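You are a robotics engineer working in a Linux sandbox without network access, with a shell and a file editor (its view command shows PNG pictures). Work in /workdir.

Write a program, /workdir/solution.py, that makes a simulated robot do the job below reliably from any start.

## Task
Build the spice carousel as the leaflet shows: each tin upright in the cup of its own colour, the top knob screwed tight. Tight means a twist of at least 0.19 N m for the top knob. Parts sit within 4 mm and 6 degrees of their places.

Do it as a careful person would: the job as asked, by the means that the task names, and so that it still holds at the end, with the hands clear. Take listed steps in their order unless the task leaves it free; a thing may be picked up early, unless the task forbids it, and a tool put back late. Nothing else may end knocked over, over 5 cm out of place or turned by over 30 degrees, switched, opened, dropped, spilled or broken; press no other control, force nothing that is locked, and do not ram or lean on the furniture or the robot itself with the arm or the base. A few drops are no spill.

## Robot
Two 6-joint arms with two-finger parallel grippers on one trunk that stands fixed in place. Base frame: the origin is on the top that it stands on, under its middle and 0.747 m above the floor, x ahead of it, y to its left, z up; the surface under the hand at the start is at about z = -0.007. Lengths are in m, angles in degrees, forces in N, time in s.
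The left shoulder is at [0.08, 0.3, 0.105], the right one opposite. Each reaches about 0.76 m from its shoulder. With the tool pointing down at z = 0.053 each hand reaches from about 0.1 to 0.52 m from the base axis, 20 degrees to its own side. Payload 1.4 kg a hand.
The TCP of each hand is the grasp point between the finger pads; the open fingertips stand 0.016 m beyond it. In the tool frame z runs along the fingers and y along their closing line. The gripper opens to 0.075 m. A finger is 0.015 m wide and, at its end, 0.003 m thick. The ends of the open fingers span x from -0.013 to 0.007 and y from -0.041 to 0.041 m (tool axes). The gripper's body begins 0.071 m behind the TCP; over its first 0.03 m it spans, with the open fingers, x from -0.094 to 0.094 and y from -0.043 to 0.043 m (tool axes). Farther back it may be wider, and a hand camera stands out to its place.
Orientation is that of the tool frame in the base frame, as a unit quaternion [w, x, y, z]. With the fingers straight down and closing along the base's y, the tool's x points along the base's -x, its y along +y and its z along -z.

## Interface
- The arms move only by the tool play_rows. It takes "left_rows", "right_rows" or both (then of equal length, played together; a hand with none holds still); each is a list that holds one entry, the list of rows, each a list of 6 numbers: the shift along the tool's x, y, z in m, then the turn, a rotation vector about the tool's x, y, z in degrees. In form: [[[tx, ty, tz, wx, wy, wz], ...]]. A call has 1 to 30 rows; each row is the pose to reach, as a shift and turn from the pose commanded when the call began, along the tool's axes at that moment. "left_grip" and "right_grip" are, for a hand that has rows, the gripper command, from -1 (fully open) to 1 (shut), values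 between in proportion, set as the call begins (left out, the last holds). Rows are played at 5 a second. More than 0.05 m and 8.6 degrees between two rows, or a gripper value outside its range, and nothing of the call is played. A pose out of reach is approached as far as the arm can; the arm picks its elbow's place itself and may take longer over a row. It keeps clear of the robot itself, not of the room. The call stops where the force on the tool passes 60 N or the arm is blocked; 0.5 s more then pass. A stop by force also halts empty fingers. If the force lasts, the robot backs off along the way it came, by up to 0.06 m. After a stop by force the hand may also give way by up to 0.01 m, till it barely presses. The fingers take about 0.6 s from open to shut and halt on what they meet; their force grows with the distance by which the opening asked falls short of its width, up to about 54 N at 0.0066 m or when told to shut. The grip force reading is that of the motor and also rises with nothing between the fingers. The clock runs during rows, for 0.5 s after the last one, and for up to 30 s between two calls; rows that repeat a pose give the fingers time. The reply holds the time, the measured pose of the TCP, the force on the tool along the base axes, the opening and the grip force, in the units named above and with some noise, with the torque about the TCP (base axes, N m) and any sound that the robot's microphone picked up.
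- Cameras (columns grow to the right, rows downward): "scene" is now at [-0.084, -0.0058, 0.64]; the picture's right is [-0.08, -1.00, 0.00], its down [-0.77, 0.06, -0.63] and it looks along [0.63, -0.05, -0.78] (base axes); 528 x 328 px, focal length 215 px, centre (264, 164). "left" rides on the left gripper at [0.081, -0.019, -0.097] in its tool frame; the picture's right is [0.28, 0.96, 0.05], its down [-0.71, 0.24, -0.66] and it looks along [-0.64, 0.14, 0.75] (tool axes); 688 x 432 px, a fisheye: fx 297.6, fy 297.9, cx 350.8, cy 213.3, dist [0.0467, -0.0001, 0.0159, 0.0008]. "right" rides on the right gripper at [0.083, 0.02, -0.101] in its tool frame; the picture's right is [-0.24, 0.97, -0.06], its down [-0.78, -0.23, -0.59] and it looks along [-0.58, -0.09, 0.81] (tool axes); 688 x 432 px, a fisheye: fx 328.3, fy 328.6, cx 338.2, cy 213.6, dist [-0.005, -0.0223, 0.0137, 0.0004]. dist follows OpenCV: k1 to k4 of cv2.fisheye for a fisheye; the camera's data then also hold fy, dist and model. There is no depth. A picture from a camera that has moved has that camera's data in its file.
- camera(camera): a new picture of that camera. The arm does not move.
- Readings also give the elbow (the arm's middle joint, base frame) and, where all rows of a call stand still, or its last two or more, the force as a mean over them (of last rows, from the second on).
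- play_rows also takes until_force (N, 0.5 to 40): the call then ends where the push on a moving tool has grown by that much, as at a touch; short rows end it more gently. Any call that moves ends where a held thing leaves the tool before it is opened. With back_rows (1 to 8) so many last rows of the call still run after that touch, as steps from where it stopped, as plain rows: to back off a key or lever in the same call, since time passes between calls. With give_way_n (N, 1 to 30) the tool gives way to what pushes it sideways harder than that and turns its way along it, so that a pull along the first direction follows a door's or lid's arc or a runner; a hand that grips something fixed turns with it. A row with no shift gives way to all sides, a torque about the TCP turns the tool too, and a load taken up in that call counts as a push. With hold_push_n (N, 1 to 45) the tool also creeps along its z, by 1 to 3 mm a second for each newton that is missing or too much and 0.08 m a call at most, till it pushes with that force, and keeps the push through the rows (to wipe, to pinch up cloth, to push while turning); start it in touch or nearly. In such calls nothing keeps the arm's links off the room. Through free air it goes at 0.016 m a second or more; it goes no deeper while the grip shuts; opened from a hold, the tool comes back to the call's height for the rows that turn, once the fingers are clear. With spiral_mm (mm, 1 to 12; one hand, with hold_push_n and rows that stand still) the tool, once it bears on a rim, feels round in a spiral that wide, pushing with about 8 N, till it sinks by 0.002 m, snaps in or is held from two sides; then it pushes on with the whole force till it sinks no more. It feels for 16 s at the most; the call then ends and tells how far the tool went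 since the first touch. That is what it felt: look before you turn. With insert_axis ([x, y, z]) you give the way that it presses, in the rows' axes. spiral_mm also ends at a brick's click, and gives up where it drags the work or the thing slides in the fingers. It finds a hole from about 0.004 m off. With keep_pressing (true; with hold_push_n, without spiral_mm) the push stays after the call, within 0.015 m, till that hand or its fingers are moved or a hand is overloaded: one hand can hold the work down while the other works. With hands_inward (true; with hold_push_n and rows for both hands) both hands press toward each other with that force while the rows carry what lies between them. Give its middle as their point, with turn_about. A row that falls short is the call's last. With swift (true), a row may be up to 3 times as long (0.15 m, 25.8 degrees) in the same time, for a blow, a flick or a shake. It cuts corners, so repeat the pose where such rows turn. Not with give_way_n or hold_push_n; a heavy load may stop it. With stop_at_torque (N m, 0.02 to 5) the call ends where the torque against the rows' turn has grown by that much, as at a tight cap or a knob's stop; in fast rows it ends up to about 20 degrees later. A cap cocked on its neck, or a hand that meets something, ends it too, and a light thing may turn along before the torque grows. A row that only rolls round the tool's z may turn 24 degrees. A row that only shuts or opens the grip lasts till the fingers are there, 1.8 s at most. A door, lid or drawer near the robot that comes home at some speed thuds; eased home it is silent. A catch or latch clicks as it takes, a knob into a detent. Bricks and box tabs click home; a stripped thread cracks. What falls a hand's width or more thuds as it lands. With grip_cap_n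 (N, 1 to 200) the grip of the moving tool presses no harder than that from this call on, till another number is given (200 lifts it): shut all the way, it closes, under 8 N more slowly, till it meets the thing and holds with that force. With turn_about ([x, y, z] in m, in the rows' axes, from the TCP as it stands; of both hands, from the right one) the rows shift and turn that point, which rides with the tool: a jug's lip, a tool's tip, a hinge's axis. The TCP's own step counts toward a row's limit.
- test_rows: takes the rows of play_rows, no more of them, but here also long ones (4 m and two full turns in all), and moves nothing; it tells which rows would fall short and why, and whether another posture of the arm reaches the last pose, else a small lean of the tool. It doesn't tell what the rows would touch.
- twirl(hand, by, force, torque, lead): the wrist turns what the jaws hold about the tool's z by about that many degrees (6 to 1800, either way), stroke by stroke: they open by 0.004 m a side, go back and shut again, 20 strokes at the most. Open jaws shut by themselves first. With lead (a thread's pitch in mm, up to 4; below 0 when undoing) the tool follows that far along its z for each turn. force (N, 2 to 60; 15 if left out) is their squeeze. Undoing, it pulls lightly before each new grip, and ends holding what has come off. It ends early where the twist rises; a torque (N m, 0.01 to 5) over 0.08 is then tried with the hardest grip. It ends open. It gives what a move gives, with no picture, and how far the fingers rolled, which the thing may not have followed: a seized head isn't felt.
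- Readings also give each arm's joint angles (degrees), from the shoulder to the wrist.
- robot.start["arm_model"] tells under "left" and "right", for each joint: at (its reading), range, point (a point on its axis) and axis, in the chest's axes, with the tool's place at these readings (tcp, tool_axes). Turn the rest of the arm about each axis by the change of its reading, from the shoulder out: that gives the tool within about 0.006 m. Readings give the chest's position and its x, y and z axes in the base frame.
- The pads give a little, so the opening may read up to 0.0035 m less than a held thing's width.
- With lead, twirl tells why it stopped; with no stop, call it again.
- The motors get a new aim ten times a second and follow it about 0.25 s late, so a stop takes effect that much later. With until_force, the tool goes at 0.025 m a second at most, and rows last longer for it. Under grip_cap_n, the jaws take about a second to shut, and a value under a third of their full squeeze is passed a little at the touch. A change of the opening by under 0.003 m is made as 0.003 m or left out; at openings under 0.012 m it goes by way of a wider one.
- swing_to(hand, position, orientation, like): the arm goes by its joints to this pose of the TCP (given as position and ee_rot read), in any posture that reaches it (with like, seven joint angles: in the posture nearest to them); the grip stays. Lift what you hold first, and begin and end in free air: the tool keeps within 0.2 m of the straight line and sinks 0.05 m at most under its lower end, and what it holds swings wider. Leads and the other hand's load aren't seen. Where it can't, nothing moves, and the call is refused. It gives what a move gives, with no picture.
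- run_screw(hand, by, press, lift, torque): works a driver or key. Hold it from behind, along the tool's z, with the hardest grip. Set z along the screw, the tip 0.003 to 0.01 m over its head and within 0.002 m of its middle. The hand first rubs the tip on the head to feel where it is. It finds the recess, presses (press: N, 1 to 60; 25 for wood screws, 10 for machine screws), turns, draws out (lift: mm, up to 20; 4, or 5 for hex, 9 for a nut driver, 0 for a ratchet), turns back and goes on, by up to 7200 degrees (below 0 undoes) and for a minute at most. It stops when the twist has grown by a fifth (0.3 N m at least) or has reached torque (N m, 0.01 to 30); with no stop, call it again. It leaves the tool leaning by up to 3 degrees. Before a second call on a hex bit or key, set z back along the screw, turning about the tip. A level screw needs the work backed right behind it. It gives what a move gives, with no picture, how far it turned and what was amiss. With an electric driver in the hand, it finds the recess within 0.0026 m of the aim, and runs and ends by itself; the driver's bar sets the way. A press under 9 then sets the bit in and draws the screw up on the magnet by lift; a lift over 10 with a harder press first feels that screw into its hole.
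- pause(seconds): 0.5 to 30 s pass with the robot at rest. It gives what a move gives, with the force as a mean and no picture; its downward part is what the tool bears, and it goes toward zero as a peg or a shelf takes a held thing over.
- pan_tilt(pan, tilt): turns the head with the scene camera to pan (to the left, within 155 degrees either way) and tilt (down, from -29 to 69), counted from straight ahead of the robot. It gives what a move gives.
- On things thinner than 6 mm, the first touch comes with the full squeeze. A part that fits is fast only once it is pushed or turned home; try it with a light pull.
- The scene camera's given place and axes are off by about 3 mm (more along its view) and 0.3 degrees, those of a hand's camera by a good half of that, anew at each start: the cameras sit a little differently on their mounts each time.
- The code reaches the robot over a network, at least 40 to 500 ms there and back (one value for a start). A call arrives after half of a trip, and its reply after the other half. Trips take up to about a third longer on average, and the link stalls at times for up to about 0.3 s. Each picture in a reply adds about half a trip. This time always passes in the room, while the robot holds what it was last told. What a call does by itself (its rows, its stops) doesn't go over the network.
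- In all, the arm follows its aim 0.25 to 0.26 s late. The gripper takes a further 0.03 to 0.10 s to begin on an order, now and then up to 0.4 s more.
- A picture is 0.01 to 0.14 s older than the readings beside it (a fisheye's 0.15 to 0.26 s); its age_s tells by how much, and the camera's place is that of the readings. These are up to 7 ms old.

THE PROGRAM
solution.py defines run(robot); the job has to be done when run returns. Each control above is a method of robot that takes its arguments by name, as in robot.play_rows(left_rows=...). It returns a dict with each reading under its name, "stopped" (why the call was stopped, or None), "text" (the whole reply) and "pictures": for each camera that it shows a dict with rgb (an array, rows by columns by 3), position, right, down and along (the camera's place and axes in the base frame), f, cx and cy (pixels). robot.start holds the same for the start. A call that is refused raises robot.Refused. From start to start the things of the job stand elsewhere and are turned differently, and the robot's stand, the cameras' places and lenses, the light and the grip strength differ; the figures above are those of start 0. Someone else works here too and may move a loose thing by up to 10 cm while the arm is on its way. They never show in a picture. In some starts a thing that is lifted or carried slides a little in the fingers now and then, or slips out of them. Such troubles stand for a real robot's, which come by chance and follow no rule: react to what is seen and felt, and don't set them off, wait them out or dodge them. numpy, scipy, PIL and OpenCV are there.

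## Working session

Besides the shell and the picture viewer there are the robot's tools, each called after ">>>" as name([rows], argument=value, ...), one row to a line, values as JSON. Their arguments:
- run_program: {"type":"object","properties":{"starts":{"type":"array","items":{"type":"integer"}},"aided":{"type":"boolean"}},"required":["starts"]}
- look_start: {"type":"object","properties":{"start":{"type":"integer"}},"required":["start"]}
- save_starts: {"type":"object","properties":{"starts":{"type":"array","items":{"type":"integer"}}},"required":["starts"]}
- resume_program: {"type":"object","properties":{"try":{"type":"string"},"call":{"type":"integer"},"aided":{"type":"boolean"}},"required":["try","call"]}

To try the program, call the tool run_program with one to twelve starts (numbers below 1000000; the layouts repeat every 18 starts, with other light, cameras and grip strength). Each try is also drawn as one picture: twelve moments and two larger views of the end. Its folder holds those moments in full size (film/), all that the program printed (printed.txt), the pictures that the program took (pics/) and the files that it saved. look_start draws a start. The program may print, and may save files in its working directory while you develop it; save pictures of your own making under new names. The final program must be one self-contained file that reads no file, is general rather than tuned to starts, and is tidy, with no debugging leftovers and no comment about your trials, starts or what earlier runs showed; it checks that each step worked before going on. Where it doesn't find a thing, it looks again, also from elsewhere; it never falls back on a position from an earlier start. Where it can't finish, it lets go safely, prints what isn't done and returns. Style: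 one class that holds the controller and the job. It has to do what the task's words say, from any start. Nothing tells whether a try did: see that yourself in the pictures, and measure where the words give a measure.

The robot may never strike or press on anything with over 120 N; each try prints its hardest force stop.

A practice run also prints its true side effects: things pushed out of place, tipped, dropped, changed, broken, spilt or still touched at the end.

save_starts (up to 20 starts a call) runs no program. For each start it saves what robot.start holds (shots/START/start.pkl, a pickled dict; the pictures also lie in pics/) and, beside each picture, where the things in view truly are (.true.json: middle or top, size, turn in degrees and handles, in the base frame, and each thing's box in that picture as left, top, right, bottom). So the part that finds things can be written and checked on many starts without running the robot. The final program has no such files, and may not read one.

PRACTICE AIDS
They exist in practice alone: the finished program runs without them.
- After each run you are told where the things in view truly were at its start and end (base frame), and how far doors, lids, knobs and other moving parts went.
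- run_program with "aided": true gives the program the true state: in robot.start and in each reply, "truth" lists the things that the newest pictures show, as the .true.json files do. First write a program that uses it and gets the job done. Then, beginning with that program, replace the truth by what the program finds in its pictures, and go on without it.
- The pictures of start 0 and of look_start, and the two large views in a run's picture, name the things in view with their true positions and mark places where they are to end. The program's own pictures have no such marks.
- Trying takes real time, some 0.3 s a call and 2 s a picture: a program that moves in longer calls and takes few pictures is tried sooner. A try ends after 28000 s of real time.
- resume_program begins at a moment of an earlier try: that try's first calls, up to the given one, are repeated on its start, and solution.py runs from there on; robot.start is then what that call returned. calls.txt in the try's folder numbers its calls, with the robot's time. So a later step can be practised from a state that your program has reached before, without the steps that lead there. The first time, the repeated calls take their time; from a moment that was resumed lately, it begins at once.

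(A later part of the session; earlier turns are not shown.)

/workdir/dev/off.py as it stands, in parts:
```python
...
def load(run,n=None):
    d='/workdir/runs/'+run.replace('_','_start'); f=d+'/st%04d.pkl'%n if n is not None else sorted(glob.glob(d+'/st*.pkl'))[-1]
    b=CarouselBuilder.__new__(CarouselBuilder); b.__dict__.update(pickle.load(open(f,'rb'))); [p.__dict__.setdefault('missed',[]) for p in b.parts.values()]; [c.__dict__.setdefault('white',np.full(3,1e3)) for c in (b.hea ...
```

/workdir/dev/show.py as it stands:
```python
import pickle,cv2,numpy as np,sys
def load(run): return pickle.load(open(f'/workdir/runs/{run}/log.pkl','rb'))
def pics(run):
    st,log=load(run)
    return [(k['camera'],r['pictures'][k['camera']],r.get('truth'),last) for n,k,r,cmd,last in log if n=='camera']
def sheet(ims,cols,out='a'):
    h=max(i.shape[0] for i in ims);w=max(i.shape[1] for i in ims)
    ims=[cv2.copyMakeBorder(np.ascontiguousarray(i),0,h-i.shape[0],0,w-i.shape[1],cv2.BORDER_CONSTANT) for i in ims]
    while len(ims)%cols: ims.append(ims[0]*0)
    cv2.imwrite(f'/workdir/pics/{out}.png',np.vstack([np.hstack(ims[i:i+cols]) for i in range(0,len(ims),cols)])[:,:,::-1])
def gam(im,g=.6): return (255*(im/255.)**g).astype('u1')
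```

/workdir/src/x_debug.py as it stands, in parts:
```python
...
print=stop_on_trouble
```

```bash
cd /workdir; cat dev/off.py; ls dev; cat src/d_track.py src/e_find.py
```

```text
import sys,pickle,cv2,glob,time,numpy as np
sys.path.insert(0,'/workdir/dev')
from show import sheet,gam
np.set_printoptions(suppress=True,linewidth=200,precision=3)
SRC=''.join(open(f).read() for f in sorted(glob.glob('/workdir/src/[a-w]_*.py')))
import os;open('/tmp/sol%d'%os.getpid(),'w').write(SRC);os.rename('/tmp/sol%d'%os.getpid(),'/tmp/sol.py');sys.path.insert(0,'/tmp');sys.dont_write_bytecode=True
import sol as S
from sol import *
class Replay:
    Refused=KeyError
    def __init__(s,run):
        s.d='/workdir/runs/'+run; s.log=pickle.load(open(s.d+'/log.pkl','rb')); s.i=0
        s.cams=[i for i,l in enumerate(s.log) if l[0]=='camera']; s.files=sorted(glob.glob(s.d+'/pics/*.png'),key=lambda f:int(f.split('/')[-1].split('_')[0]))[-len(s.cams):]; s.start=s.get(0) if os.path.exists(s.d+'/pics/000_left.png') else None
    def get(s,i):
        r=dict(s.log[i][2]); r['pictures']={k:{**v,'rgb':cv2.imread(s.files[s.cams.index(i)] if i else f'{s.d}/pics/000_{k}.png')[:,:,::-1]} for k,v in r['pictures'].items()}; return r
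    def camera(s,camera): return s.get(s.i)
    def view(s,b,i):
        s.i=i; j=i
        while 'left_position' not in s.log[j][2]: j-=1
        b.read(s.log[j][2]); c=s.log[i][1]['camera']
        return b.picture({'scene':b.head,'left':b.left,'right':b.right}[c])
    def truth(s,upto=10**9):
        T={}
        for l in s.log[::-1]+s.log[:upto+1]:
            for t in l[2].get('truth') or []: T[short(t['name'])]=t
        T.pop('leaflet',0); return T
def short(n): return {'carousel base':'base','spacer column':'spacer','brass collar':'collar','top knob':'knob'}.get(n,n.replace(' tin',''))
def draw(b,v,k=2,balls=False,g=.7):
    im=cv2.resize(gam(v.rgb,g),None,fx=k,fy=k,interpolation=cv2.INTER_CUBIC)
    for p in b.known():
        P=b.edges_of(v,p)[0]; m=v.match.get(p.name)
        for u in pixels(v,P): cv2.circle(im,tuple((((u+.5)*k-.5)*16).astype(int).tolist()),16,(255,255,0) if m is None else (0,255,255) if m>b.MATCH else (255,0,0),-1,cv2.LINE_AA,4)
    if balls:
        for B in v.balls:
            d=norm(B[:3]-v.pose[:3,3])
            if d>B[3]*1.5: cv2.circle(im,tuple((pixels(v,B[:3])*k).clip(-9999,9999).astype(int).tolist()),int(k*B[3]/d*v.picture['f']),(255,0,255))
    return im
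def load(run,n=None):
    d='/workdir/runs/'+run.replace('_','_start'); f=d+'/st%04d.pkl'%n if n is not None else sorted(glob.glob(d+'/st*.pkl'))[-1]
    b=CarouselBuilder.__new__(CarouselBuilder); b.__dict__.update(pickle.load(open(f,'rb'))); [p.__dict__.setdefault('missed',[]) for p in b.parts.values()]; [c.__dict__.setdefault('white',np.full(3,1e3)) for c in (b.head,*b.arms)]; return b
C.npy
b1.py
base0.py
base1.py
c1.py
c2.py
c3.py
c4.py
c5.py
c6.py
c7.py
col.py
col2.py
cols.pkl
dims.py
ds.py
ed.py
exp.py
exp1.py
exp2.py
f1.py
k10.py
k11.py
k2.py
k3.py
k4.py
k5.py
k6.py
k7.py
k8.py
k9.py
kin0.py
kn.py
kn2.py
kv.py
kv2.py
kv3.py
l.sh
lg.py
mock.py
mock2.py
mock3.py
off.py
pose0.py
pose1.py
pose2.py
poses.pkl
reach.py
ref.py
rep.py
show.py
stiff.py
sv.py
t1.py
t2.py
t3.py
t4.py
t5.py
t6.py
t7.py
t8.py
tr.py
truths.py
v.py
vis0.py
w.py
x_collect_old.py

    # ------------------------------------------------------------ what is known of the parts

    @property
    def size(self):
        return self.state[self.SIZE]

    def known(self):
        return [part for part in self.parts.values() if part.pose is not None]

    def frame_of(self, holder):
        """The pose of the table (None), of an arm's tool or of a part."""
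        if holder is None:
            return np.eye(4)
        return self.frame_of(holder.holder) @ holder.pose if holder.name in self.parts else self.tool(holder)

    def scaled(self, part):
        """Takes a part's nominal shape to where it is."""
        return self.frame_of(part) @ np.diag([self.size] * 3 + [1])

    def place_of(self, part, height=0.0):
        return (self.scaled(part) @ [0, 0, height, 1])[:3]

    def attach(self, part, holder, pose, deviations):
        """Notes that a part has this pose and from now on moves with the holder."""
        part.holder, part.pose = holder, inv(self.frame_of(holder)) @ pose
        self.cov[part.index] = self.cov[:, part.index] = 0
        self.doubt(part, deviations)

    def upright(self, part):
        return self.frame_of(part)[2, 2] > 0.7

    @staticmethod
    def lying(part):
        return part.holder is None and abs(part.pose[2, 2]) < 0.7

    def forget(self, part):
        """Notes that a part is not where it was thought to be."""
        part.missed.append(self.place_of(part) * [1, 1, 0])
        part.pose = part.holder = None

    def doubt(self, part, deviations, about=np.eye(4)):
        """Notes that a part may have shifted and turned by these deviations, in a frame of its own."""
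        if self.lying(part):
            deviations = deviations[[2, 0, 1, 5, 3, 4]] + np.array([0, 0, 0, 7, 2, 0]) * DEG
            about = shift([0, 0, SHAPES[part.kind].height / 2])
        self.cov[part.index, part.index] += adjoint(about) * deviations ** 2 @ adjoint(about).T

    def influence(self, thing):
        """How the state moves a part, an arm's tool or the head, as steps in the table's axes."""
        if thing is not None and thing.name in self.parts:
            result = self.influence(thing.holder)
            result[:, thing.index] = adjoint(self.frame_of(thing))
            return result
        result = np.zeros((6, len(self.state)))
        result[2, self.LIFT] = thing is not None
        if thing is self.head:
            result[:, thing.play] = adjoint(thing.mount)
        elif thing is not None:
            links = self.links(thing, thing.angles)
            joints = np.stack([adjoint(pose)[:, 3 + axis] for pose, (_, axis) in zip(links, LINKS)], 1)
            result[:, thing.errors] = (joints[:, None] * self.error_terms(thing.angles)).reshape(6, -1)
            result[:, thing.root], result[:, thing.play] = adjoint(self.root(thing)), adjoint(links[6])
        return result

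    def eye(self, camera):
        if camera is self.head:
            stand = shift([0, 0, self.state[self.LIFT]]) @ camera.mount @ nudge(self.state[camera.play])
        else:
            stand = self.tool(camera) @ camera.mount
        return stand @ nudge(self.state[camera.lens])

    def relative_influence(self, view, part):
        """How the state moves a part (or the table) against a camera, and changes its size."""
        result = self.influence(part) - self.influence(view.camera)
        result[:, view.camera.lens] = -adjoint(view.pose)
        return np.vstack([result, np.eye(1, len(self.state), self.SIZE)])

    def arm_balls(self, arm, links, opening, load=()):
        """Balls that fill the upper arm, the forearm, the wrist, and the hand with its load."""
        hand = np.vstack([hand_balls(opening, arm.mount[:3, 3])] + [
            np.insert(moved(part.pose, SHAPES[part.kind].shell * self.size), 3, 0, axis=1) for part in load])
        return [np.concatenate([moved(pose, balls[:, :3]), 0 * pose[..., None, 3, 3:] + balls[:, 3:]], -1)
                for pose, balls in ((links[1], UPPER_ARM), (links[2], FOREARM), (links[3], WRIST), (links[6], hand))]

    def robot_balls(self, camera):
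        """Balls that cover what the robot hides from a camera."""
        return np.vstack([MAST] + [balls + [0, 0, 0, 0.008 * (camera is self.head)] for arm in self.arms
                                   for balls in self.arm_balls(arm, self.links(arm, arm.angles), arm.opening)])

    # ------------------------------------------------------------ measuring in pictures

    def picture(self, camera):
        picture = self.robot.camera(camera=camera.name)["pictures"][camera.name]
        if camera is self.head:
            camera.mount, kept = camera_pose(picture), 0
        else:
            camera.angles = joint_angles(inv(camera.shoulder) @ camera_pose(picture) @ inv(camera.mount))
            kept = 0.85 * np.exp(-norm(camera.angles - camera.looked) / (50 * DEG))
            camera.looked = camera.angles
        self.state[camera.play] *= kept
        self.cov[camera.play] *= kept
        self.cov[:, camera.play] *= kept
        self.cov[camera.play, camera.play] += (1 - kept ** 2) * np.diag(self.PLAY ** 2)
        rgb = picture["rgb"].astype(np.float32)
        rows, columns = np.indices(rgb.shape[:2])
        rim = picture["f"] if "dist" in picture else np.inf
        frame = np.hypot(columns - picture["cx"], rows - picture["cy"]) < rim
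        view = SimpleNamespace(camera=camera, picture=picture, grain=grain_of(rgb), pose=self.eye(camera),
                               frame=ndimage.binary_erosion(frame, iterations=4).astype(np.float32), match={},
                               missing=[], balls=self.robot_balls(camera))
        table = grid(np.arange(0.1, 0.52, 0.015), np.arange(-0.34, 0.54, 0.015), [0])
        table = pixels(view, table[self.in_sight(view, table, None)])
        colours = rgb[frame][::17]
        ground = np.median(sample(rgb, table) if len(table) > 30 else colours / 2, axis=0)
        camera.white += greys(colours[(colours.mean(1) > 1.3 * ground.mean()) & (colours.max(1) < 250)])
        balance = np.float32(camera.white.mean() / camera.white)
        view.rgb, view.ground = rgb * balance, ground * balance
        return view

    def in_sight(self, view, points, part):
        """Which of a part's points neither the picture's border, the robot nor another part hides."""
        seen = sample(view.frame, pixels(view, points)) > 0.5
        if not seen.any():
            return seen
        eye = view.pose[:3, 3]
        ray, balls = points - eye, view.balls[:, :3] - eye
        length = norm(ray, axis=1)[:, None]
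        along = ray / length @ balls.T
        seen &= ~((along > 0) & (along < length) & ((balls ** 2).sum(1) - along ** 2 < view.balls[:, 3] ** 2)).any(1)
        for other in self.known():
            if other is not part:
                local = moved(inv(self.scaled(other)), np.vstack([eye, points]))
                seen &= ~behind(local[0], local[1:], SHAPES[other.kind].core, 0.3 * MM)
        return seen

    def edges_of(self, view, part, change=np.eye(4)):
        """The edge points of a part that show after a change of its pose, their tangents, and their share."""
        pose = self.scaled(part)
        points, tangents = outline(SHAPES[part.kind], (inv(change @ pose) @ view.pose)[:3, 3])
        points = moved(pose, points)
        seen = self.in_sight(view, points, part) & (sample(view.frame, pixels(view, moved(change, points))) > 0.5)
        return points[seen], tangents[seen] @ pose[:3, :3].T, seen.mean()

    @staticmethod
    def slopes(view, points, origin):
        """How the pixels of these points move with a step (6) and with the size about the origin (1)."""
        slope = np.stack([pixels(view, points + 1e-5 * axis) - pixels(view, points) for axis in np.eye(3)], -1) / 1e-5
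        return np.concatenate([slope, np.cross(points[:, None], slope), slope @ (points - origin)[..., None]], -1)

    def align(self, view, points, tangents, cov):
        """Searches the likely steps for the one that lays these edges best on the picture's."""
        every = len(points) // 160 + 1
        points, tangents = points[::every], tangents[::every]
        about = shift(points.mean(0))
        values, vectors = np.linalg.eigh(cov[:6, :6])
        root = vectors * np.sqrt(np.maximum(values, 0))
        _, normals = pixels_and_normals(view, points, tangents)
        effect = (normals[..., None] * self.slopes(view, points, points)[..., :6]).sum(1) @ root
        _, reach, ways = np.linalg.svd(effect / np.sqrt(len(points)), full_matrices=False)
        if reach[0] < 0.6:
            return np.eye(4)
        root = adjoint(inv(about)) @ root @ ways.T
        best, blur = np.zeros((1, 6)), np.clip(reach[0] / 3, 1, 3.5)
        count = int(np.clip(60 * np.prod(np.maximum(reach / blur, 1)), 150, 2500))
        for width, blur in ((1e3, blur), (1.5 * blur, blur), (blur, (blur + 1) / 2), (1.2, 1), (0.6, 0.7)):
            noise = self.random.normal(0, np.minimum(width / (reach + 1e-9), 1.5 if width > 100 else 0.4), (count, 6))
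            tries = np.vstack([best, best[np.arange(count) % len(best)] + noise])
            poses = about @ nudge(tries @ root.T) @ inv(about)
            score = agreement(cv2.GaussianBlur(view.grain, (0, 0), blur), *pixels_and_normals(
                view, moved(poses, points), tangents @ poses[:, :3, :3].transpose(0, 2, 1)))
            order = np.argsort(0.004 * (tries ** 2).sum(1) - score.mean(1) * np.sqrt(blur))
            best, count = tries[order[:6]], 150
        return poses[order[0]]

    def fit(self, view, part, common):
        """Fits a part's outline. Gives the match and linear equations for the state, or None if hidden."""
        points, tangents, share = self.edges_of(view, part)
        if share < 0.15 or len(points) < self.FEWEST:
            return None
        influence = self.relative_influence(view, part)
        cov = influence @ self.cov @ influence.T
        if common is None:
            pose = self.align(view, points, tangents, cov)
        else:
            pose = self.align(view, moved(common, points), tangents, np.diag(spread(2, 1, 0, 0) ** 2)) @ common
        points, tangents, share = self.edges_of(view, part, pose)
        if len(points) < 20:
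            return None
        origin = self.place_of(part)
        about = adjoint(shift(origin))
        step = np.r_[about @ step_of(shift(-origin) @ pose @ shift(origin)), 0]
        for reach, tolerance in ((3, 1.2), (2, 0.8), (2, 0.5), (1.5, 0.5)):
            pose = shift(origin) @ nudge(inv(about) @ step[:6])
            now = moved(pose, (points - origin) * (1 + step[6] / self.size))
            at, normals = pixels_and_normals(view, now, tangents @ pose[:3, :3].T)
            offset, trust = nearest_edges(view, at, normals, reach)
            slope = (normals[..., None] * self.slopes(view, now, pose[:3, 3])).sum(1)
            crowd = min(np.median(norm(np.diff(at, axis=0), axis=1)) / 5, 1)
            weight = np.sqrt(trust * crowd) / (1 + (offset / tolerance / 2) ** 2) / self.EDGE_NOISE
            rows, wanted = slope * weight[:, None], (offset + slope @ step) * weight
            step = np.linalg.solve(4 * cov @ rows.T @ rows + np.eye(7), 4 * cov @ rows.T @ wanted)
        basis, rows = np.linalg.qr(rows)
        blur = 0.15 * norm(view.pose[:3, 3] - origin) / view.picture["f"] + 0.05 * MM
        bias = np.r_[[blur] * 3, [blur / SHAPES[part.kind].radius] * 4]
        bias = np.c_[rows[:, :6] @ about, rows[:, 6]] * bias
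        return SimpleNamespace(part=part, match=agreement(view.grain, at, normals).mean(), rows=rows @ influence,
                               wanted=basis.T @ wanted, share=share, noise=np.eye(7) + bias @ bias.T)

    def update(self, fits):
        """The Kalman update. Leaves out the fits that contradict the rest, and gives their parts."""
        odd = []
        while fits:
            rows = np.vstack([fit.rows for fit in fits])
            weight = inv(rows @ self.cov @ rows.T + block_diag(*[fit.noise for fit in fits]))
            pull = weight @ np.concatenate([fit.wanted for fit in fits])
            blocks = [slice(7 * k, 7 * k + 7) for k in range(len(fits))]
            surprise = [pull[block] @ np.linalg.solve(weight[block, block], pull[block]) for block in blocks]
            if max(surprise) < self.SURPRISE:
                gain = self.cov @ rows.T
                self.state += gain @ pull
                self.cov -= gain @ weight @ gain.T
                self.cov = (self.cov + self.cov.T) / 2
                break
            odd.append(fits.pop(int(np.argmax(surprise))).part)
        for part in self.parts.values():
            if part.pose is not None:
                part.pose = part.pose @ nudge(self.state[part.index])
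            self.state[part.index] = 0
        return odd

    def measure(self, view, parts, together=False):
        """Updates the state from these parts in a picture, and notes in the view how well they matched.

        With together, they are first searched for as one rigid group. Tells whether most were seen.
        """
        common = None
        if together:
            points, tangents, _ = zip(*[self.edges_of(view, part) for part in parts])
            if sum(map(len, points)) < self.FEWEST:
                return False
            influence = self.relative_influence(view, parts[0])
            common = self.align(view, np.vstack(points), np.vstack(tangents), influence @ self.cov @ influence.T)
        fits = [fit for fit in (self.fit(view, part, common) for part in parts) if fit]
        good = [fit for fit in fits if fit.match > self.MATCH]
        most = len(good) > 0.6 * len(fits)
        if most or not together:
            view.match.update({fit.part.name: fit.match for fit in fits})
            view.match.update({part.name: 0 for part in self.update(good)})
            view.missing = [fit.part for fit in fits if fit.share > 0.5 and not self.seen(view, fit.part)]
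            view.pose, view.balls = self.eye(view.camera), self.robot_balls(view.camera)
        return most

    def seen(self, view, part):
        return view.match.get(part.name, 0) > self.MATCH

    # ------------------------------------------------------------ finding the parts

    @staticmethod
    def off_table(view):
        """1 where a picture lacks the table's green, or is darker than a shadow on it."""
        red, yellow, light = np.moveaxis(tint(cv2.GaussianBlur(view.rgb, (0, 0), 0.8), view.ground.mean()), -1, 0)
        ground = tint(view.ground, GROUND)
        return np.float32((red > np.maximum(0.52, -2 * light - 0.1) * ground[0]) | (abs(yellow - ground[1]) > 0.085))

    def unexplained(self, view):
        """1 where a picture shows neither the robot nor a known part."""
        mask = view.frame.copy()
        dome = np.vstack([ring(12), ring(12)[:, [0, 2, 1]], ring(12)[:, [2, 0, 1]]])
        bodies = [ball[:3] + dome * ball[3] for ball in view.balls]
        bodies += [np.vstack([ring(20) * radius + [x, y, z] for z in (foot, top)])
                   for x, y, radius, foot, top in self.obstacles()]
        for points in bodies:
            if moved(inv(view.pose), points)[:, 2].min() > 0.02:
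                cv2.fillConvexPoly(mask, cv2.convexHull(pixels(view, points).round().astype(np.int32)), 0)
        return mask

    def map_table(self, view):
        """Notes where the table is, and where the leaflet or the table's far edge begins."""
        xs, ys = self.MAP
        at = pixels(view, grid(xs, ys, [0])).reshape(len(xs), len(ys), 2)
        self.votes += sample(self.unexplained(view) * (1 - 2 * self.off_table(view)), at)
        beyond = ndimage.median_filter(self.votes - 0.1 * (xs[:, None] > 0.6), 5) < 0
        self.table = ~ndimage.maximum_filter(ndimage.minimum_filter(beyond, (25, 19), mode="nearest"), (25, 19))
        ahead = self.table[xs > 0.35]
        self.front = np.where(ahead[0] & ~ahead[-1], np.maximum(xs[xs > 0.35][ahead.argmin(0)], 0.5), 9)

    def on_table(self, points, margin=0):
        cells = [np.interp(points[:, k], axis, np.arange(len(axis))).round().astype(int)
                 for k, axis in enumerate(self.MAP)]
        return ndimage.minimum_filter(self.table, 2 * margin + 1)[cells[0], cells[1]]

    def sightings(self, view, kind, free, size):
        """The poses on the table in which this kind of part fits a picture's edges best."""
        shape, eye = ROUND_SHAPES[kind], view.pose[:3, 3]
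        may_have_fallen = self.setbacks and kind in TALL
        inside = colour_patch(shape, eye, True)[::2] * size * [1, 1, 0.4 if may_have_fallen else 1]
        step = 0.003 if shape.radius < 0.05 else 0.004
        places = grid(*[np.arange(axis[0], axis[-1], step) for axis in self.MAP], [0])
        places = places[self.on_table(places) & (norm(abs(places) - SHOULDER, axis=1) < 0.7)]
        unlike = free * (self.off_table(view) - 0.5)
        places = places[sample(unlike, pixels(view, places[:, None] + inside)).sum(1) > 0.9]
        grain = cv2.GaussianBlur(view.grain, (0, 0), 0.5 if view.camera is self.head else 1.5)
        facing = shift(places) @ turn(2, np.arctan2(*(eye - places)[:, 1::-1].T))
        for rank, stance in enumerate(stances(shape, size)[:None if may_have_fallen else 1]):
            poses, seen_from = facing @ stance, (inv(stance) @ [0.4, 0, 0.5, 1])[:3]
            points, tangents = outline(shape, seen_from)
            every = len(points) // 60 + 1 | 1
            at, normals = pixels_and_normals(view, moved(poses, points[::every] * size),
                                             tangents[::every] @ poses[:, :3, :3].transpose(0, 2, 1))
            shown = sample(free, at)
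            match = (agreement(grain, at, normals) * shown).mean(1) / (0.7 * shown.mean(1) + 0.3) - 0.04 * (rank > 0)
            for _ in range(4 if rank else 16):
                if match.max(initial=0) > 0.25:
                    best = match.argmax()
                    at = pixels(view, moved(poses[best], colour_patch(shape, seen_from, not rank) * size))
                    middle = places[best] + [0, 0, 0.7 * inside[0, 2]]
                    yield SimpleNamespace(
                        kind=kind, pose=poses[best], size=size, match=match[best],
                        colour=np.median(sample(view.rgb, at)[sample(free, at) >= np.median(sample(free, at))], 0),
                        spot=eye + (middle - eye) * eye[2] / (eye[2] - middle[2]))
                    match[norm(places - places[best], axis=1) < 0.025] = 0

    @staticmethod
    def worth_of(view, sighting, part):
        """How likely a sighting is this part: by outline and colour, and near but not at where it was missed."""
        away = np.array([norm(sighting.pose[:2, 3] - place[:2]) for place in part.missed])
        refuted = sum(norm(sighting.pose[:2, 3] - place[:2]) < 0.025 for place in part.refuted)
        return (sighting.match - (part.kind != sighting.kind) - 0.12 * refuted
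                - 0.012 * colour_misfit(view, sighting.colour, part.name) ** 2 * (part.name not in CUPS)
                - (0.2 * away.min() + 0.05 * (away < 0.015).sum() if part.missed else 0))

    def find(self, view):
        """Looks in a picture for the parts whose place is not known, the large ones first."""
        small = ["tin", "ball race", "spacer", "knob", "collar"]
        for kinds in (["base"], ["large turntable"], ["small turntable"], small):
            wanted = [part for part in self.parts.values() if part.pose is None and part.kind in kinds]
            if not wanted:
                continue
            free = self.unexplained(view)
            sizes = (0.94, 0.98, 1.02, 1.06) if self.cov[self.SIZE, self.SIZE] > 0.03 ** 2 else [self.size]
            things = []
            for sighting in sorted((sighting for kind in kinds if any(part.kind == kind for part in wanted)
                                    for size in sizes for sighting in self.sightings(view, kind, free, size)),
                                   key=lambda sighting: -sighting.match):
                sighting.worth = [self.worth_of(view, sighting, part) for part in wanted]
                same = [thing for thing in things if norm(thing[0].spot - sighting.spot) < 0.03]
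                same[0].append(sighting) if same else things.append([sighting])
            worth = np.array([np.max([sighting.worth for sighting in thing], 0) for thing in things])
            worth = np.maximum(worth.reshape(-1, len(wanted)) - self.FOUND, 0)
            for row, column in zip(*linear_sum_assignment(-worth)):
                if worth[row, column] > 0:
                    part, best = wanted[column], max(things[row], key=lambda sighting: sighting.worth[column])
                    self.state[self.SIZE] = best.size
                    self.attach(part, None, best.pose, spread(3, 0, 0, 20 * (part.name in CUPS)))
                    part.sure, part.found_from = False, view.pose[:3, 3]
            wanted = [part for part in wanted if part.pose is not None]
            self.measure(view, wanted)
            for part in wanted:
                if not self.seen(view, part) or part.name in CUPS and not self.name_cups(view, part):
                    part.pose = None

    def name_cups(self, view, turntable):
        """A turntable's outline repeats with each cup: settles its turn by the colours. Tells if that is sure."""
        places = cup_places(turntable.name)
        turns = turn(2, np.arange(len(places)) * 2 * np.pi / len(places))
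        misfit = np.zeros(len(places))
        for k, (name, place) in enumerate(places.items()):
            tin = self.parts[name]
            height = SHAPES["tin"].height / MM if tin.holder is turntable else CUP_HEIGHT
            points = moved(self.scaled(turntable), (place + ring(12) * 15 + [0, 0, height + 1]) * MM)
            points = points[self.in_sight(view, points, None)]
            if len(points) > 5:
                colour = np.median(sample(view.rgb, pixels(view, points)), 0)
                misfit += np.roll([min(colour_misfit(view, colour, other), 9) for other in places], -k)
        best, second = np.argsort(misfit)[:2]
        sure = misfit[second] - misfit[best] > 4
        if sure and best:
            self.attach(turntable, turntable.holder, self.frame_of(turntable) @ inv(turns[best]), spread(2, 0, 0, 2))
        return sure

    def name_tins(self, view):
        """Settles by the colours of their lids which of the loose tins is which."""
        tins, colours = [], []
        for tin in self.known():
            if tin.kind == "tin" and tin.holder is None and self.upright(tin):
                lid = moved(self.scaled(tin), colour_patch(SHAPES["tin"], None, True))
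                if self.in_sight(view, lid, tin).mean() > 0.7:
                    tins.append(tin)
                    colours.append(np.median(sample(view.rgb, pixels(view, lid)), 0))
        if tins:
            _, order = linear_sum_assignment([colour_misfit(view, colours, tin.name) for tin in tins])
            for tin, (pose, index) in zip(tins, [(tins[k].pose, tins[k].index) for k in order]):
                tin.pose, tin.index = pose, index

    def load_of(self, holder):
        """The known parts that a hand or a part carries."""
        return [part for direct in self.known() if direct.holder is holder for part in [direct] + self.load_of(direct)]

    def refit(self, view, part, deviations, about=np.eye(4)):
        """Searches for a part and its load in a wider range. If they are not there, nothing changes."""
        cov = self.cov.copy()
        self.doubt(part, deviations, about)
        found = self.measure(view, [part] + self.load_of(part), together=True)
        if not found:
            self.cov = cov
        return found

    def glance(self):
        """Takes a scene picture, and follows what has been moved. Tells whether all is as it was."""
        view = self.picture(self.head)
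        before = {part.name: self.place_of(part) for part in self.known() if part.holder is None}
        carousel = [self.base] + self.load_of(self.base)
        self.measure(view, self.known())
        missing = view.missing
        for part in missing:
            if part.holder is None and not self.load_of(part):
                if not self.refit(view, part, spread(4, 0, 0, 5 * (part.name in CUPS))) and self.vacated(view, part):
                    self.forget(part)
        if len(carousel) > 1 and sum(part.done for part in missing) > sum(self.seen(view, part) for part in carousel):
            self.refit(view, self.base, spread(50, 0, 0, 0))
        if len(self.known()) < len(self.parts):
            self.map_table(view)
            self.find(view)
        return all(self.parts[name].pose is not None and norm(self.place_of(self.parts[name]) - place) < 0.008
                   for name, place in before.items())

    def vacated(self, view, part):
        """Whether a picture shows bare table where some of a part should be."""
        shape = ROUND_SHAPES[part.kind]
        face = moved(self.scaled(part), ring(16) * 0.7 * shape.radius + [0, 0, shape.core[0, 4]])
        face = face[self.in_sight(view, face, part)]
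        return sample(self.off_table(view), pixels(view, face)).sum() < len(face) - 3

    def look(self, arm):
        """Takes a picture with a hand's camera and measures all that it shows."""
        view = self.picture(arm)
        for name in CUPS:
            self.doubt(self.parts[name], spread(0.1, 0, 0.2, 0.7) * self.parts[name].done)
        if arm.aligned:
            self.measure(view, self.known())
        elif sum(self.edges_of(view, part)[2] > 0.6 for part in self.known()) > 3:
            arm.aligned = self.measure(view, self.known(), together=True)
        for part in self.known():
            if not part.sure and self.seen(view, part):
                first, now = part.found_from - self.place_of(part), view.pose[:3, 3] - self.place_of(part)
                part.sure = norm(now) < 0.5 and first @ now < np.cos(20 * DEG) * norm(first) * norm(now)
        return view
```

```bash
cd /workdir; grep -n -B6 -A3 -E "Trying" runs/042_start105/out.txt | cut -c1-170 | head -120
```

```text
27-  60  138   together scene turmeric False 0.03
28-  62  140   base E(3.6 1.0 -0.3)t0 size 0.973
29-  62  140  inspect left (43 -132 0)
30-  68  167   together scene turmeric False -0.00
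31-  68  167  forget turmeric (43 -132 0)
32-  68  167   glance: moved; unknown []
33:Trying again: something has been moved
34-  68  167 STEP ball race size 0.973 cpu 11
35-  68  167  confirm turmeric E(3.1 -0.3 -0.3)t0
36-  68  167  inspect right (-47 -108 0)
--
149- 230  504    h (2.9) depth (8.5) lag (0.3 0.5 0.5) F [-0.5, -0.1, -0.6] (263 284 58)t2 (239 352 92)t0
150- 231  505    h (-0.7) depth (12.1) lag (0.5 0.4 1.8) F [0.4, 0.1, 1.7] (263 284 55)t2 (239 352 92)t0
151- 234  508   spot cinnam 0.77 #54 E(2.6 -0.1 1.9)t0 off(-0.6 0.6 -0.2)0.4
152- 235  510 STEP turmeric size 0.973 cpu 23
153- 235  510  pick left turmeric (-47 -108 43)(-150 12 0)
154- 240  519   spot turmer 0.86 #56 E(3.5 0.2 1.5)t0 
155:Trying again: a pose was out of reach
156- 244  523 STEP turmeric size 0.973 cpu 24
157- 244  523  pick left turmeric (-46 -108 43)(-60 12 0)
158:Trying again: there is no free way for the left hand
159- 245  524 STEP turmeric size 0.973 cpu 29
160- 245  524  pick left turmeric (-46 -108 43)(-59 12 0)
161:Trying again: there is no free way for the left hand
162- 246  530 STEP turmeric size 0.973 cpu 34
163- 246  530  pick left turmeric (-46 -108 43)(-163 12 0)
164- 251  539   spot turmer 0.88 #59 E(3.5 0.2 1.5)t0 
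165:Trying again: a pose was out of reach
166- 255  544 STEP turmeric size 0.973 cpu 35
167- 255  544  pick left turmeric (-46 -108 43)(-54 12 0)
168:Trying again: there is no free way for the left hand
169- 256  545 STEP turmeric size 0.973 cpu 39
170- 256  545  pick left turmeric (-46 -108 43)(-52 12 0)
171:Trying again: there is no free way for the left hand
172- 257  550 STEP turmeric size 0.973 cpu 43
173- 257  550  pick left turmeric (-46 -108 43)(186 12 0)
174- 262  561   spot turmer 0.87 #62 E(3.5 0.2 1.6)t0 
175:Trying again: a pose was out of reach
176- 266  566 STEP turmeric size 0.973 cpu 44
177- 266  566  pick left turmeric (-46 -108 43)(-55 12 0)
178:Trying again: there is no free way for the left hand
179- 267  567 STEP turmeric size 0.973 cpu 48
180- 267  567  pick left turmeric (-46 -108 43)(-51 12 0)
181:Trying again: there is no free way for the left hand
182- 268  571 STEP turmeric size 0.973 cpu 52
183- 268  571  pick left turmeric (-46 -108 43)(-58 12 0)
184:Trying again: it found no way there; nothing moved
185- 270  582 STEP turmeric size 0.973 cpu 56
186- 270  582  pick left turmeric (-46 -108 43)(-25 30 0)
187:Trying again: a pose was out of reach
188- 275  594 STEP turmeric size 0.973 cpu 58
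189- 275  594  pick left turmeric (-46 -108 43)(197 22 0)
190- 281  612   spot turmer 0.85 #66 E(3.6 0.3 1.6)t0 
```

```bash
cd /workdir; sed -n 186,215p runs/042_start105/out.txt | cut -c1-170; cat dev/v.py; ls runs/042_start105/pics | sed -n 55,75p; python - <<'E'
import pickle
L=pickle.load(open('runs/042_start105/log.pkl','rb'))
for i in (243,244,254,255,269,270,274,275):
    print(i,L[i][0],L[i][2].get('text','')[:700].replace('\n',' | '))
print([ (t['name'],t['centre']) for t in L[0][2]['truth']])
E
```

```text
 270  582  pick left turmeric (-46 -108 43)(-25 30 0)
Trying again: a pose was out of reach
 275  594 STEP turmeric size 0.973 cpu 58
 275  594  pick left turmeric (-46 -108 43)(197 22 0)
 281  612   spot turmer 0.85 #66 E(3.6 0.3 1.6)t0 
 287  621   held w (0.2) lag (-0.4 1.7 -10.0)
 287  621 STEP turmeric size 0.973 cpu 64
 287  621  insert left turmeric (172 367 77)(71 22 -0)
 292  641   spot turmer 0.86 #69 E(3.9 1.4 1.2)t1 (-1 -0 42)(0 23 -0)
 295  645   creep 3 lag (0.2 0.4 0.1) TRUE(-0.4 -1.9)t1
 296  647    h (2.1) depth (9.3) lag (-0.3 0.7 -0.3) F [0.4, -0.7, 0.1] (166 364 57)t1 (239 352 92)t0
 299  650   spot turmer 0.89 #70 E(2.9 -0.9 2.1)t0 off(-0.2 -1.0 -0.2)1.9
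 300  651 STEP poppy size 0.973 cpu 70
 300  651  pick left poppy (211 189 43)(-10 12 0)
 305  662   spot poppy 0.85 #72 E(3.4 0.2 1.7)t0 
 311  671   held w (-0.2) lag (-1.3 1.2 -4.9)
 311  671 STEP poppy size 0.973 cpu 72
 311  671  insert left poppy (313 338 77)(10 12 -0)
 315  675   spot poppy 0.66 #75 E(3.6 -0.0 2.2)t0 (-0 -0 41)(0 10 -0)
 323  684   creep 8 lag (-0.3 0.0 0.1) TRUE(-0.9 0.7)t2
 324  686    h (5.4) depth (5.9) lag (1.3 0.0 3.1) F [-0.1, 0.3, -1.0] (311 339 60)t2 (239 352 92)t0
 325  687    h (-0.1) depth (11.4) lag (0.8 0.0 5.0) F [0.3, -0.1, 1.7] (311 339 54)t2 (239 352 92)t0
 328  690   spot poppy 0.78 #76 E(3.2 -0.5 2.4)t0 off(-1.0 0.1 0.2)0.2
 329  691 STEP oregano size 0.973 cpu 73
 329  691  pick left oregano (397 -94 43)(-50 30 0)
 334  700   spot oregan 0.81 #78 E(3.0 -0.4 1.6)t0 
 341  710   held w (-0.0) lag (-2.0 2.7 -10.3)
 341  710 STEP oregano size 0.973 cpu 73
 341  710  insert left oregano (195 296 78)(30 30 0)
 345  717   spot oregan 0.65 #81 E(3.8 1.0 3.2)t1 (-0 0 42)(-0 30 -1)
# v.py run n1 n2 ... : sheet of the n-th camera pictures (optional crop x0,y0,x1,y1,scale)
import sys,glob,cv2
from show import *
a=sys.argv[2:]; crop=[float(x) for x in a.pop().split(',')] if ',' in a[-1] else None
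ims=[]
for run in sys.argv[1].split('+'):
  F=sorted([f for f in glob.glob('/workdir/runs/%s/pics/*.png'%run.replace('_','_start')) if '/000_' not in f],key=lambda f:int(f.split('/')[-1].split('_')[0]))
  for n in a:
    im=gam(cv2.imread(F[int(n)-(int(n)>0)])[:,:,::-1],.7)
    if crop: im=cv2.resize(im[int(crop[1]):int(crop[3]),int(crop[0]):int(crop[2])],None,fx=crop[4],fy=crop[4],interpolation=cv2.INTER_CUBIC if crop[4]>1 else cv2.INTER_AREA)
    ims.append(im)
sheet(ims,max(1,min(len(ims),1400//ims[0].shape[1])))
093_scene.json
093_scene.png
095_right.json
095_right.png
101_scene.json
101_scene.png
103_left.json
103_left.png
105_scene.json
105_scene.png
107_left.json
107_left.png
110_scene.json
110_scene.png
112_left.json
112_left.png
114_left.json
114_left.png
121_scene.json
121_scene.png
123_left.json
243 play_rows time: 522.0 | left_position: [-0.0556, -0.117, 0.0714] | left_ee_rot: [0.049, 0.962, 0.248, -0.107] | left_ft_force: [-0.7, -2.0, 0.3] | left_torque: [-0.03, -0.03, 0.04] | left_gripper_width: 0.0564 | left_gripper_force: 0.2 | left_joint angles: [106.6, 33.1, 0.0, 73.0, 62.6, 82.5, -43.7] | left_elbow: [0.0128, 0.1431, 0.3261] | left hand out of reach, approached as far as the arm can: row 4 (row 4: the arm would meet the robot's body; short by 0.004 m and 0.0 degrees) | right_position: [-0.2274, -0.6658, 0.2515] | right_ee_rot: [0.17, 0.828, 0.394, -0.361] | right_ft_force: [0.1, 1.5, -0.5] | right_torque: [0.04, 0.01, -0.01] | right_gripper_width: 0.075 | right_gripper_force: 0.1 | right_joint angles: [-127.9, 13.6, 0.0
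244 swing_to time: 522.8 | left_position: [-0.0551, -0.1171, 0.0713] | left_ee_rot: [0.05, 0.962, 0.249, -0.106] | left_ft_force: [-0.5, -0.4, 0.5] | left_torque: [0.0, -0.03, -0.02] | left_gripper_width: 0.0564 | left_gripper_force: 0.0 | left_joint angles: [106.6, 33.1, 0.0, 73.0, 62.6, 82.6, -43.7] | left_elbow: [0.0128, 0.1431, 0.3261] | right_position: [-0.2274, -0.6658, 0.2515] | right_ee_rot: [0.17, 0.828, 0.394, -0.361] | right_ft_force: [-0.5, 0.9, -0.8] | right_torque: [-0.06, 0.02, 0.03] | right_gripper_width: 0.075 | right_gripper_force: 0.1 | right_joint angles: [-127.9, 13.6, 0.0, 70.3, 49.1, 91.1, 0.8] | right_elbow: [0.0099, -0.3652, 0.3618] | chest position: [-0.0001, -0.0001, 0.105] | chest axes: [[1.0, 0.0, 0.0], [0.0, 1
254 play_rows time: 542.8 | left_position: [-0.0544, -0.1172, 0.0703] | left_ee_rot: [0.039, 0.984, 0.14, -0.107] | left_ft_force: [-0.5, -2.1, 0.2] | left_torque: [0.01, -0.02, 0.02] | left_gripper_width: 0.0564 | left_gripper_force: 0.0 | left_joint angles: [106.6, 33.3, 0.0, 72.9, 64.5, 80.8, -56.5] | left_elbow: [0.0129, 0.1419, 0.326] | left hand out of reach, approached as far as the arm can: row 4 (row 4: the arm would meet the robot's body; short by 0.004 m and 0.0 degrees) | right_position: [-0.2274, -0.6658, 0.2515] | right_ee_rot: [0.17, 0.828, 0.394, -0.361] | right_ft_force: [-0.1, 0.4, -1.5] | right_torque: [0.01, 0.04, 0.0] | right_gripper_width: 0.075 | right_gripper_force: 0.1 | right_joint angles: [-127.9, 13.6, 0.0, 7
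255 swing_to time: 543.6 | left_position: [-0.0541, -0.1172, 0.0701] | left_ee_rot: [0.04, 0.984, 0.14, -0.106] | left_ft_force: [0.1, 0.4, -0.5] | left_torque: [0.01, -0.05, 0.0] | left_gripper_width: 0.0564 | left_gripper_force: 0.0 | left_joint angles: [106.6, 33.3, 0.0, 72.9, 64.5, 80.8, -56.4] | left_elbow: [0.0129, 0.1419, 0.326] | right_position: [-0.2274, -0.6658, 0.2515] | right_ee_rot: [0.17, 0.828, 0.394, -0.361] | right_ft_force: [0.6, 0.3, -0.8] | right_torque: [-0.02, 0.02, 0.03] | right_gripper_width: 0.075 | right_gripper_force: 0.0 | right_joint angles: [-127.9, 13.6, 0.0, 70.2, 49.1, 91.1, 0.8] | right_elbow: [0.0099, -0.3652, 0.3618] | chest position: [-0.0001, -0.0001, 0.105] | chest axes: [[1.0, 0.0, 0.0], [0.0, 1.0, 0
269 play_rows time: 576.2 | left_position: [-0.0547, -0.1178, 0.0711] | left_ee_rot: [0.029, 0.993, 0.047, -0.105] | left_ft_force: [1.2, 0.2, -0.5] | left_mean force: [0.03, -0.22, 0.03] | left_torque: [0.0, -0.03, 0.0] | left_gripper_width: 0.0564 | left_gripper_force: 0.0 | left_joint angles: [106.7, 33.8, 0.0, 71.8, 67.1, 79.8, -67.2] | left_elbow: [0.012, 0.14, 0.3242] | right_position: [-0.2274, -0.6658, 0.2515] | right_ee_rot: [0.17, 0.828, 0.394, -0.361] | right_ft_force: [-0.1, 1.2, -0.9] | right_mean force: [0.51, 0.76, -0.95] | right_torque: [0.05, 0.0, 0.03] | right_gripper_width: 0.075 | right_gripper_force: 0.0 | right_joint angles: [-127.9, 13.6, 0.0, 70.2, 49.1, 91.1, 0.8] | right_elbow: [0.0099, -0.3652, 0.3618] | left joints
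270 play_rows time: 582.5 | left_position: [-0.1304, -0.1663, 0.1483] | left_ee_rot: [0.067, 0.951, 0.151, -0.261] | left_ft_force: [0.1, -2.2, 1.3] | left_torque: [-0.01, 0.01, 0.0] | left_gripper_width: 0.0564 | left_gripper_force: 0.0 | left_joint angles: [108.4, 43.6, 0.0, 40.4, 74.1, 67.2, -49.1] | left_elbow: [-0.0039, 0.108, 0.296] | left hand out of reach, approached as far as the arm can: row 11 (row 11: the arm would meet the robot's body; short by 0.01 m and 2.0 degrees) | right_position: [-0.2274, -0.6658, 0.2515] | right_ee_rot: [0.17, 0.828, 0.394, -0.361] | right_ft_force: [0.3, 1.7, -1.1] | right_torque: [0.03, -0.02, 0.01] | right_gripper_width: 0.075 | right_gripper_force: 0.0 | right_joint angles: [-127.8, 13.6, 0.0, 
274 play_rows time: 593.4 | left_position: [-0.0302, -0.129, 0.1482] | left_ee_rot: [0.279, 0.22, 0.93, -0.09] | left_ft_force: [-0.7, -2.6, 1.3] | left_torque: [-0.01, -0.03, 0.04] | left_gripper_width: 0.0564 | left_gripper_force: 0.1 | left_joint angles: [109.1, 33.0, 0.0, 57.7, 81.3, 123.3, 80.1] | left_elbow: [0.0061, 0.1449, 0.3271] | left hand out of reach, approached as far as the arm can: row 9 (row 9: the arm would meet the robot's body; short by 0.012 m and 1.0 degrees) | right_position: [-0.2274, -0.6658, 0.2515] | right_ee_rot: [0.17, 0.828, 0.394, -0.361] | right_ft_force: [0.7, 0.1, -0.5] | right_torque: [-0.06, 0.0, 0.02] | right_gripper_width: 0.075 | right_gripper_force: 0.1 | right_joint angles: [-127.9, 13.6, 0.0, 70
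275 swing_to time: 594.2 | left_position: [-0.0292, -0.1287, 0.1473] | left_ee_rot: [0.28, 0.22, 0.93, -0.088] | left_ft_force: [1.3, 2.9, -0.6] | left_torque: [-0.04, 0.04, -0.01] | left_gripper_width: 0.0564 | left_gripper_force: 0.0 | left_joint angles: [109.0, 33.0, 0.0, 57.8, 81.4, 123.3, 80.1] | left_elbow: [0.0068, 0.1451, 0.326] | right_position: [-0.2274, -0.6658, 0.2515] | right_ee_rot: [0.17, 0.828, 0.394, -0.361] | right_ft_force: [0.5, 0.7, -1.2] | right_torque: [-0.01, 0.0, -0.01] | right_gripper_width: 0.075 | right_gripper_force: 0.2 | right_joint angles: [-127.9, 13.6, 0.0, 70.2, 49.1, 91.1, 0.8] | right_elbow: [0.0099, -0.3652, 0.3618] | chest position: [-0.0001, -0.0001, 0.105] | chest axes: [[1.0, 0.0, 0.0], [0.0, 1.0, 
[('carousel base', [0.241, 0.351, 0.092]), ('ball race', [0.411, 0.178, -0.002]), ('paprika tin', [0.25, -0.078, 0.019]), ('turmeric tin', [0.04, -0.131, 0.019]), ('oregano tin', [0.394, -0.094, 0.019]), ('cinnamon tin', [0.324, 0.028, 0.019]), ('poppy tin', [0.208, 0.189, 0.019]), ('garlic tin', [0.464, 0.044, 0.019]), ('large turntable', [0.376, 0.57, 0.01]), ('cumin tin', [0.456, -0.184, 0.019]), ('sumac tin', [0.229, -0.305, 0.019]), ('pepper tin', [0.241, 0.084, 0.019]), ('ginger tin', [0.381, -0.162, 0.019]), ('small turntable', [0.464, 0.31, 0.019]), ('spacer column', [0.212, 0.024, 0.019]), ('brass collar', [0.399, 0.099, -0.002])]
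```

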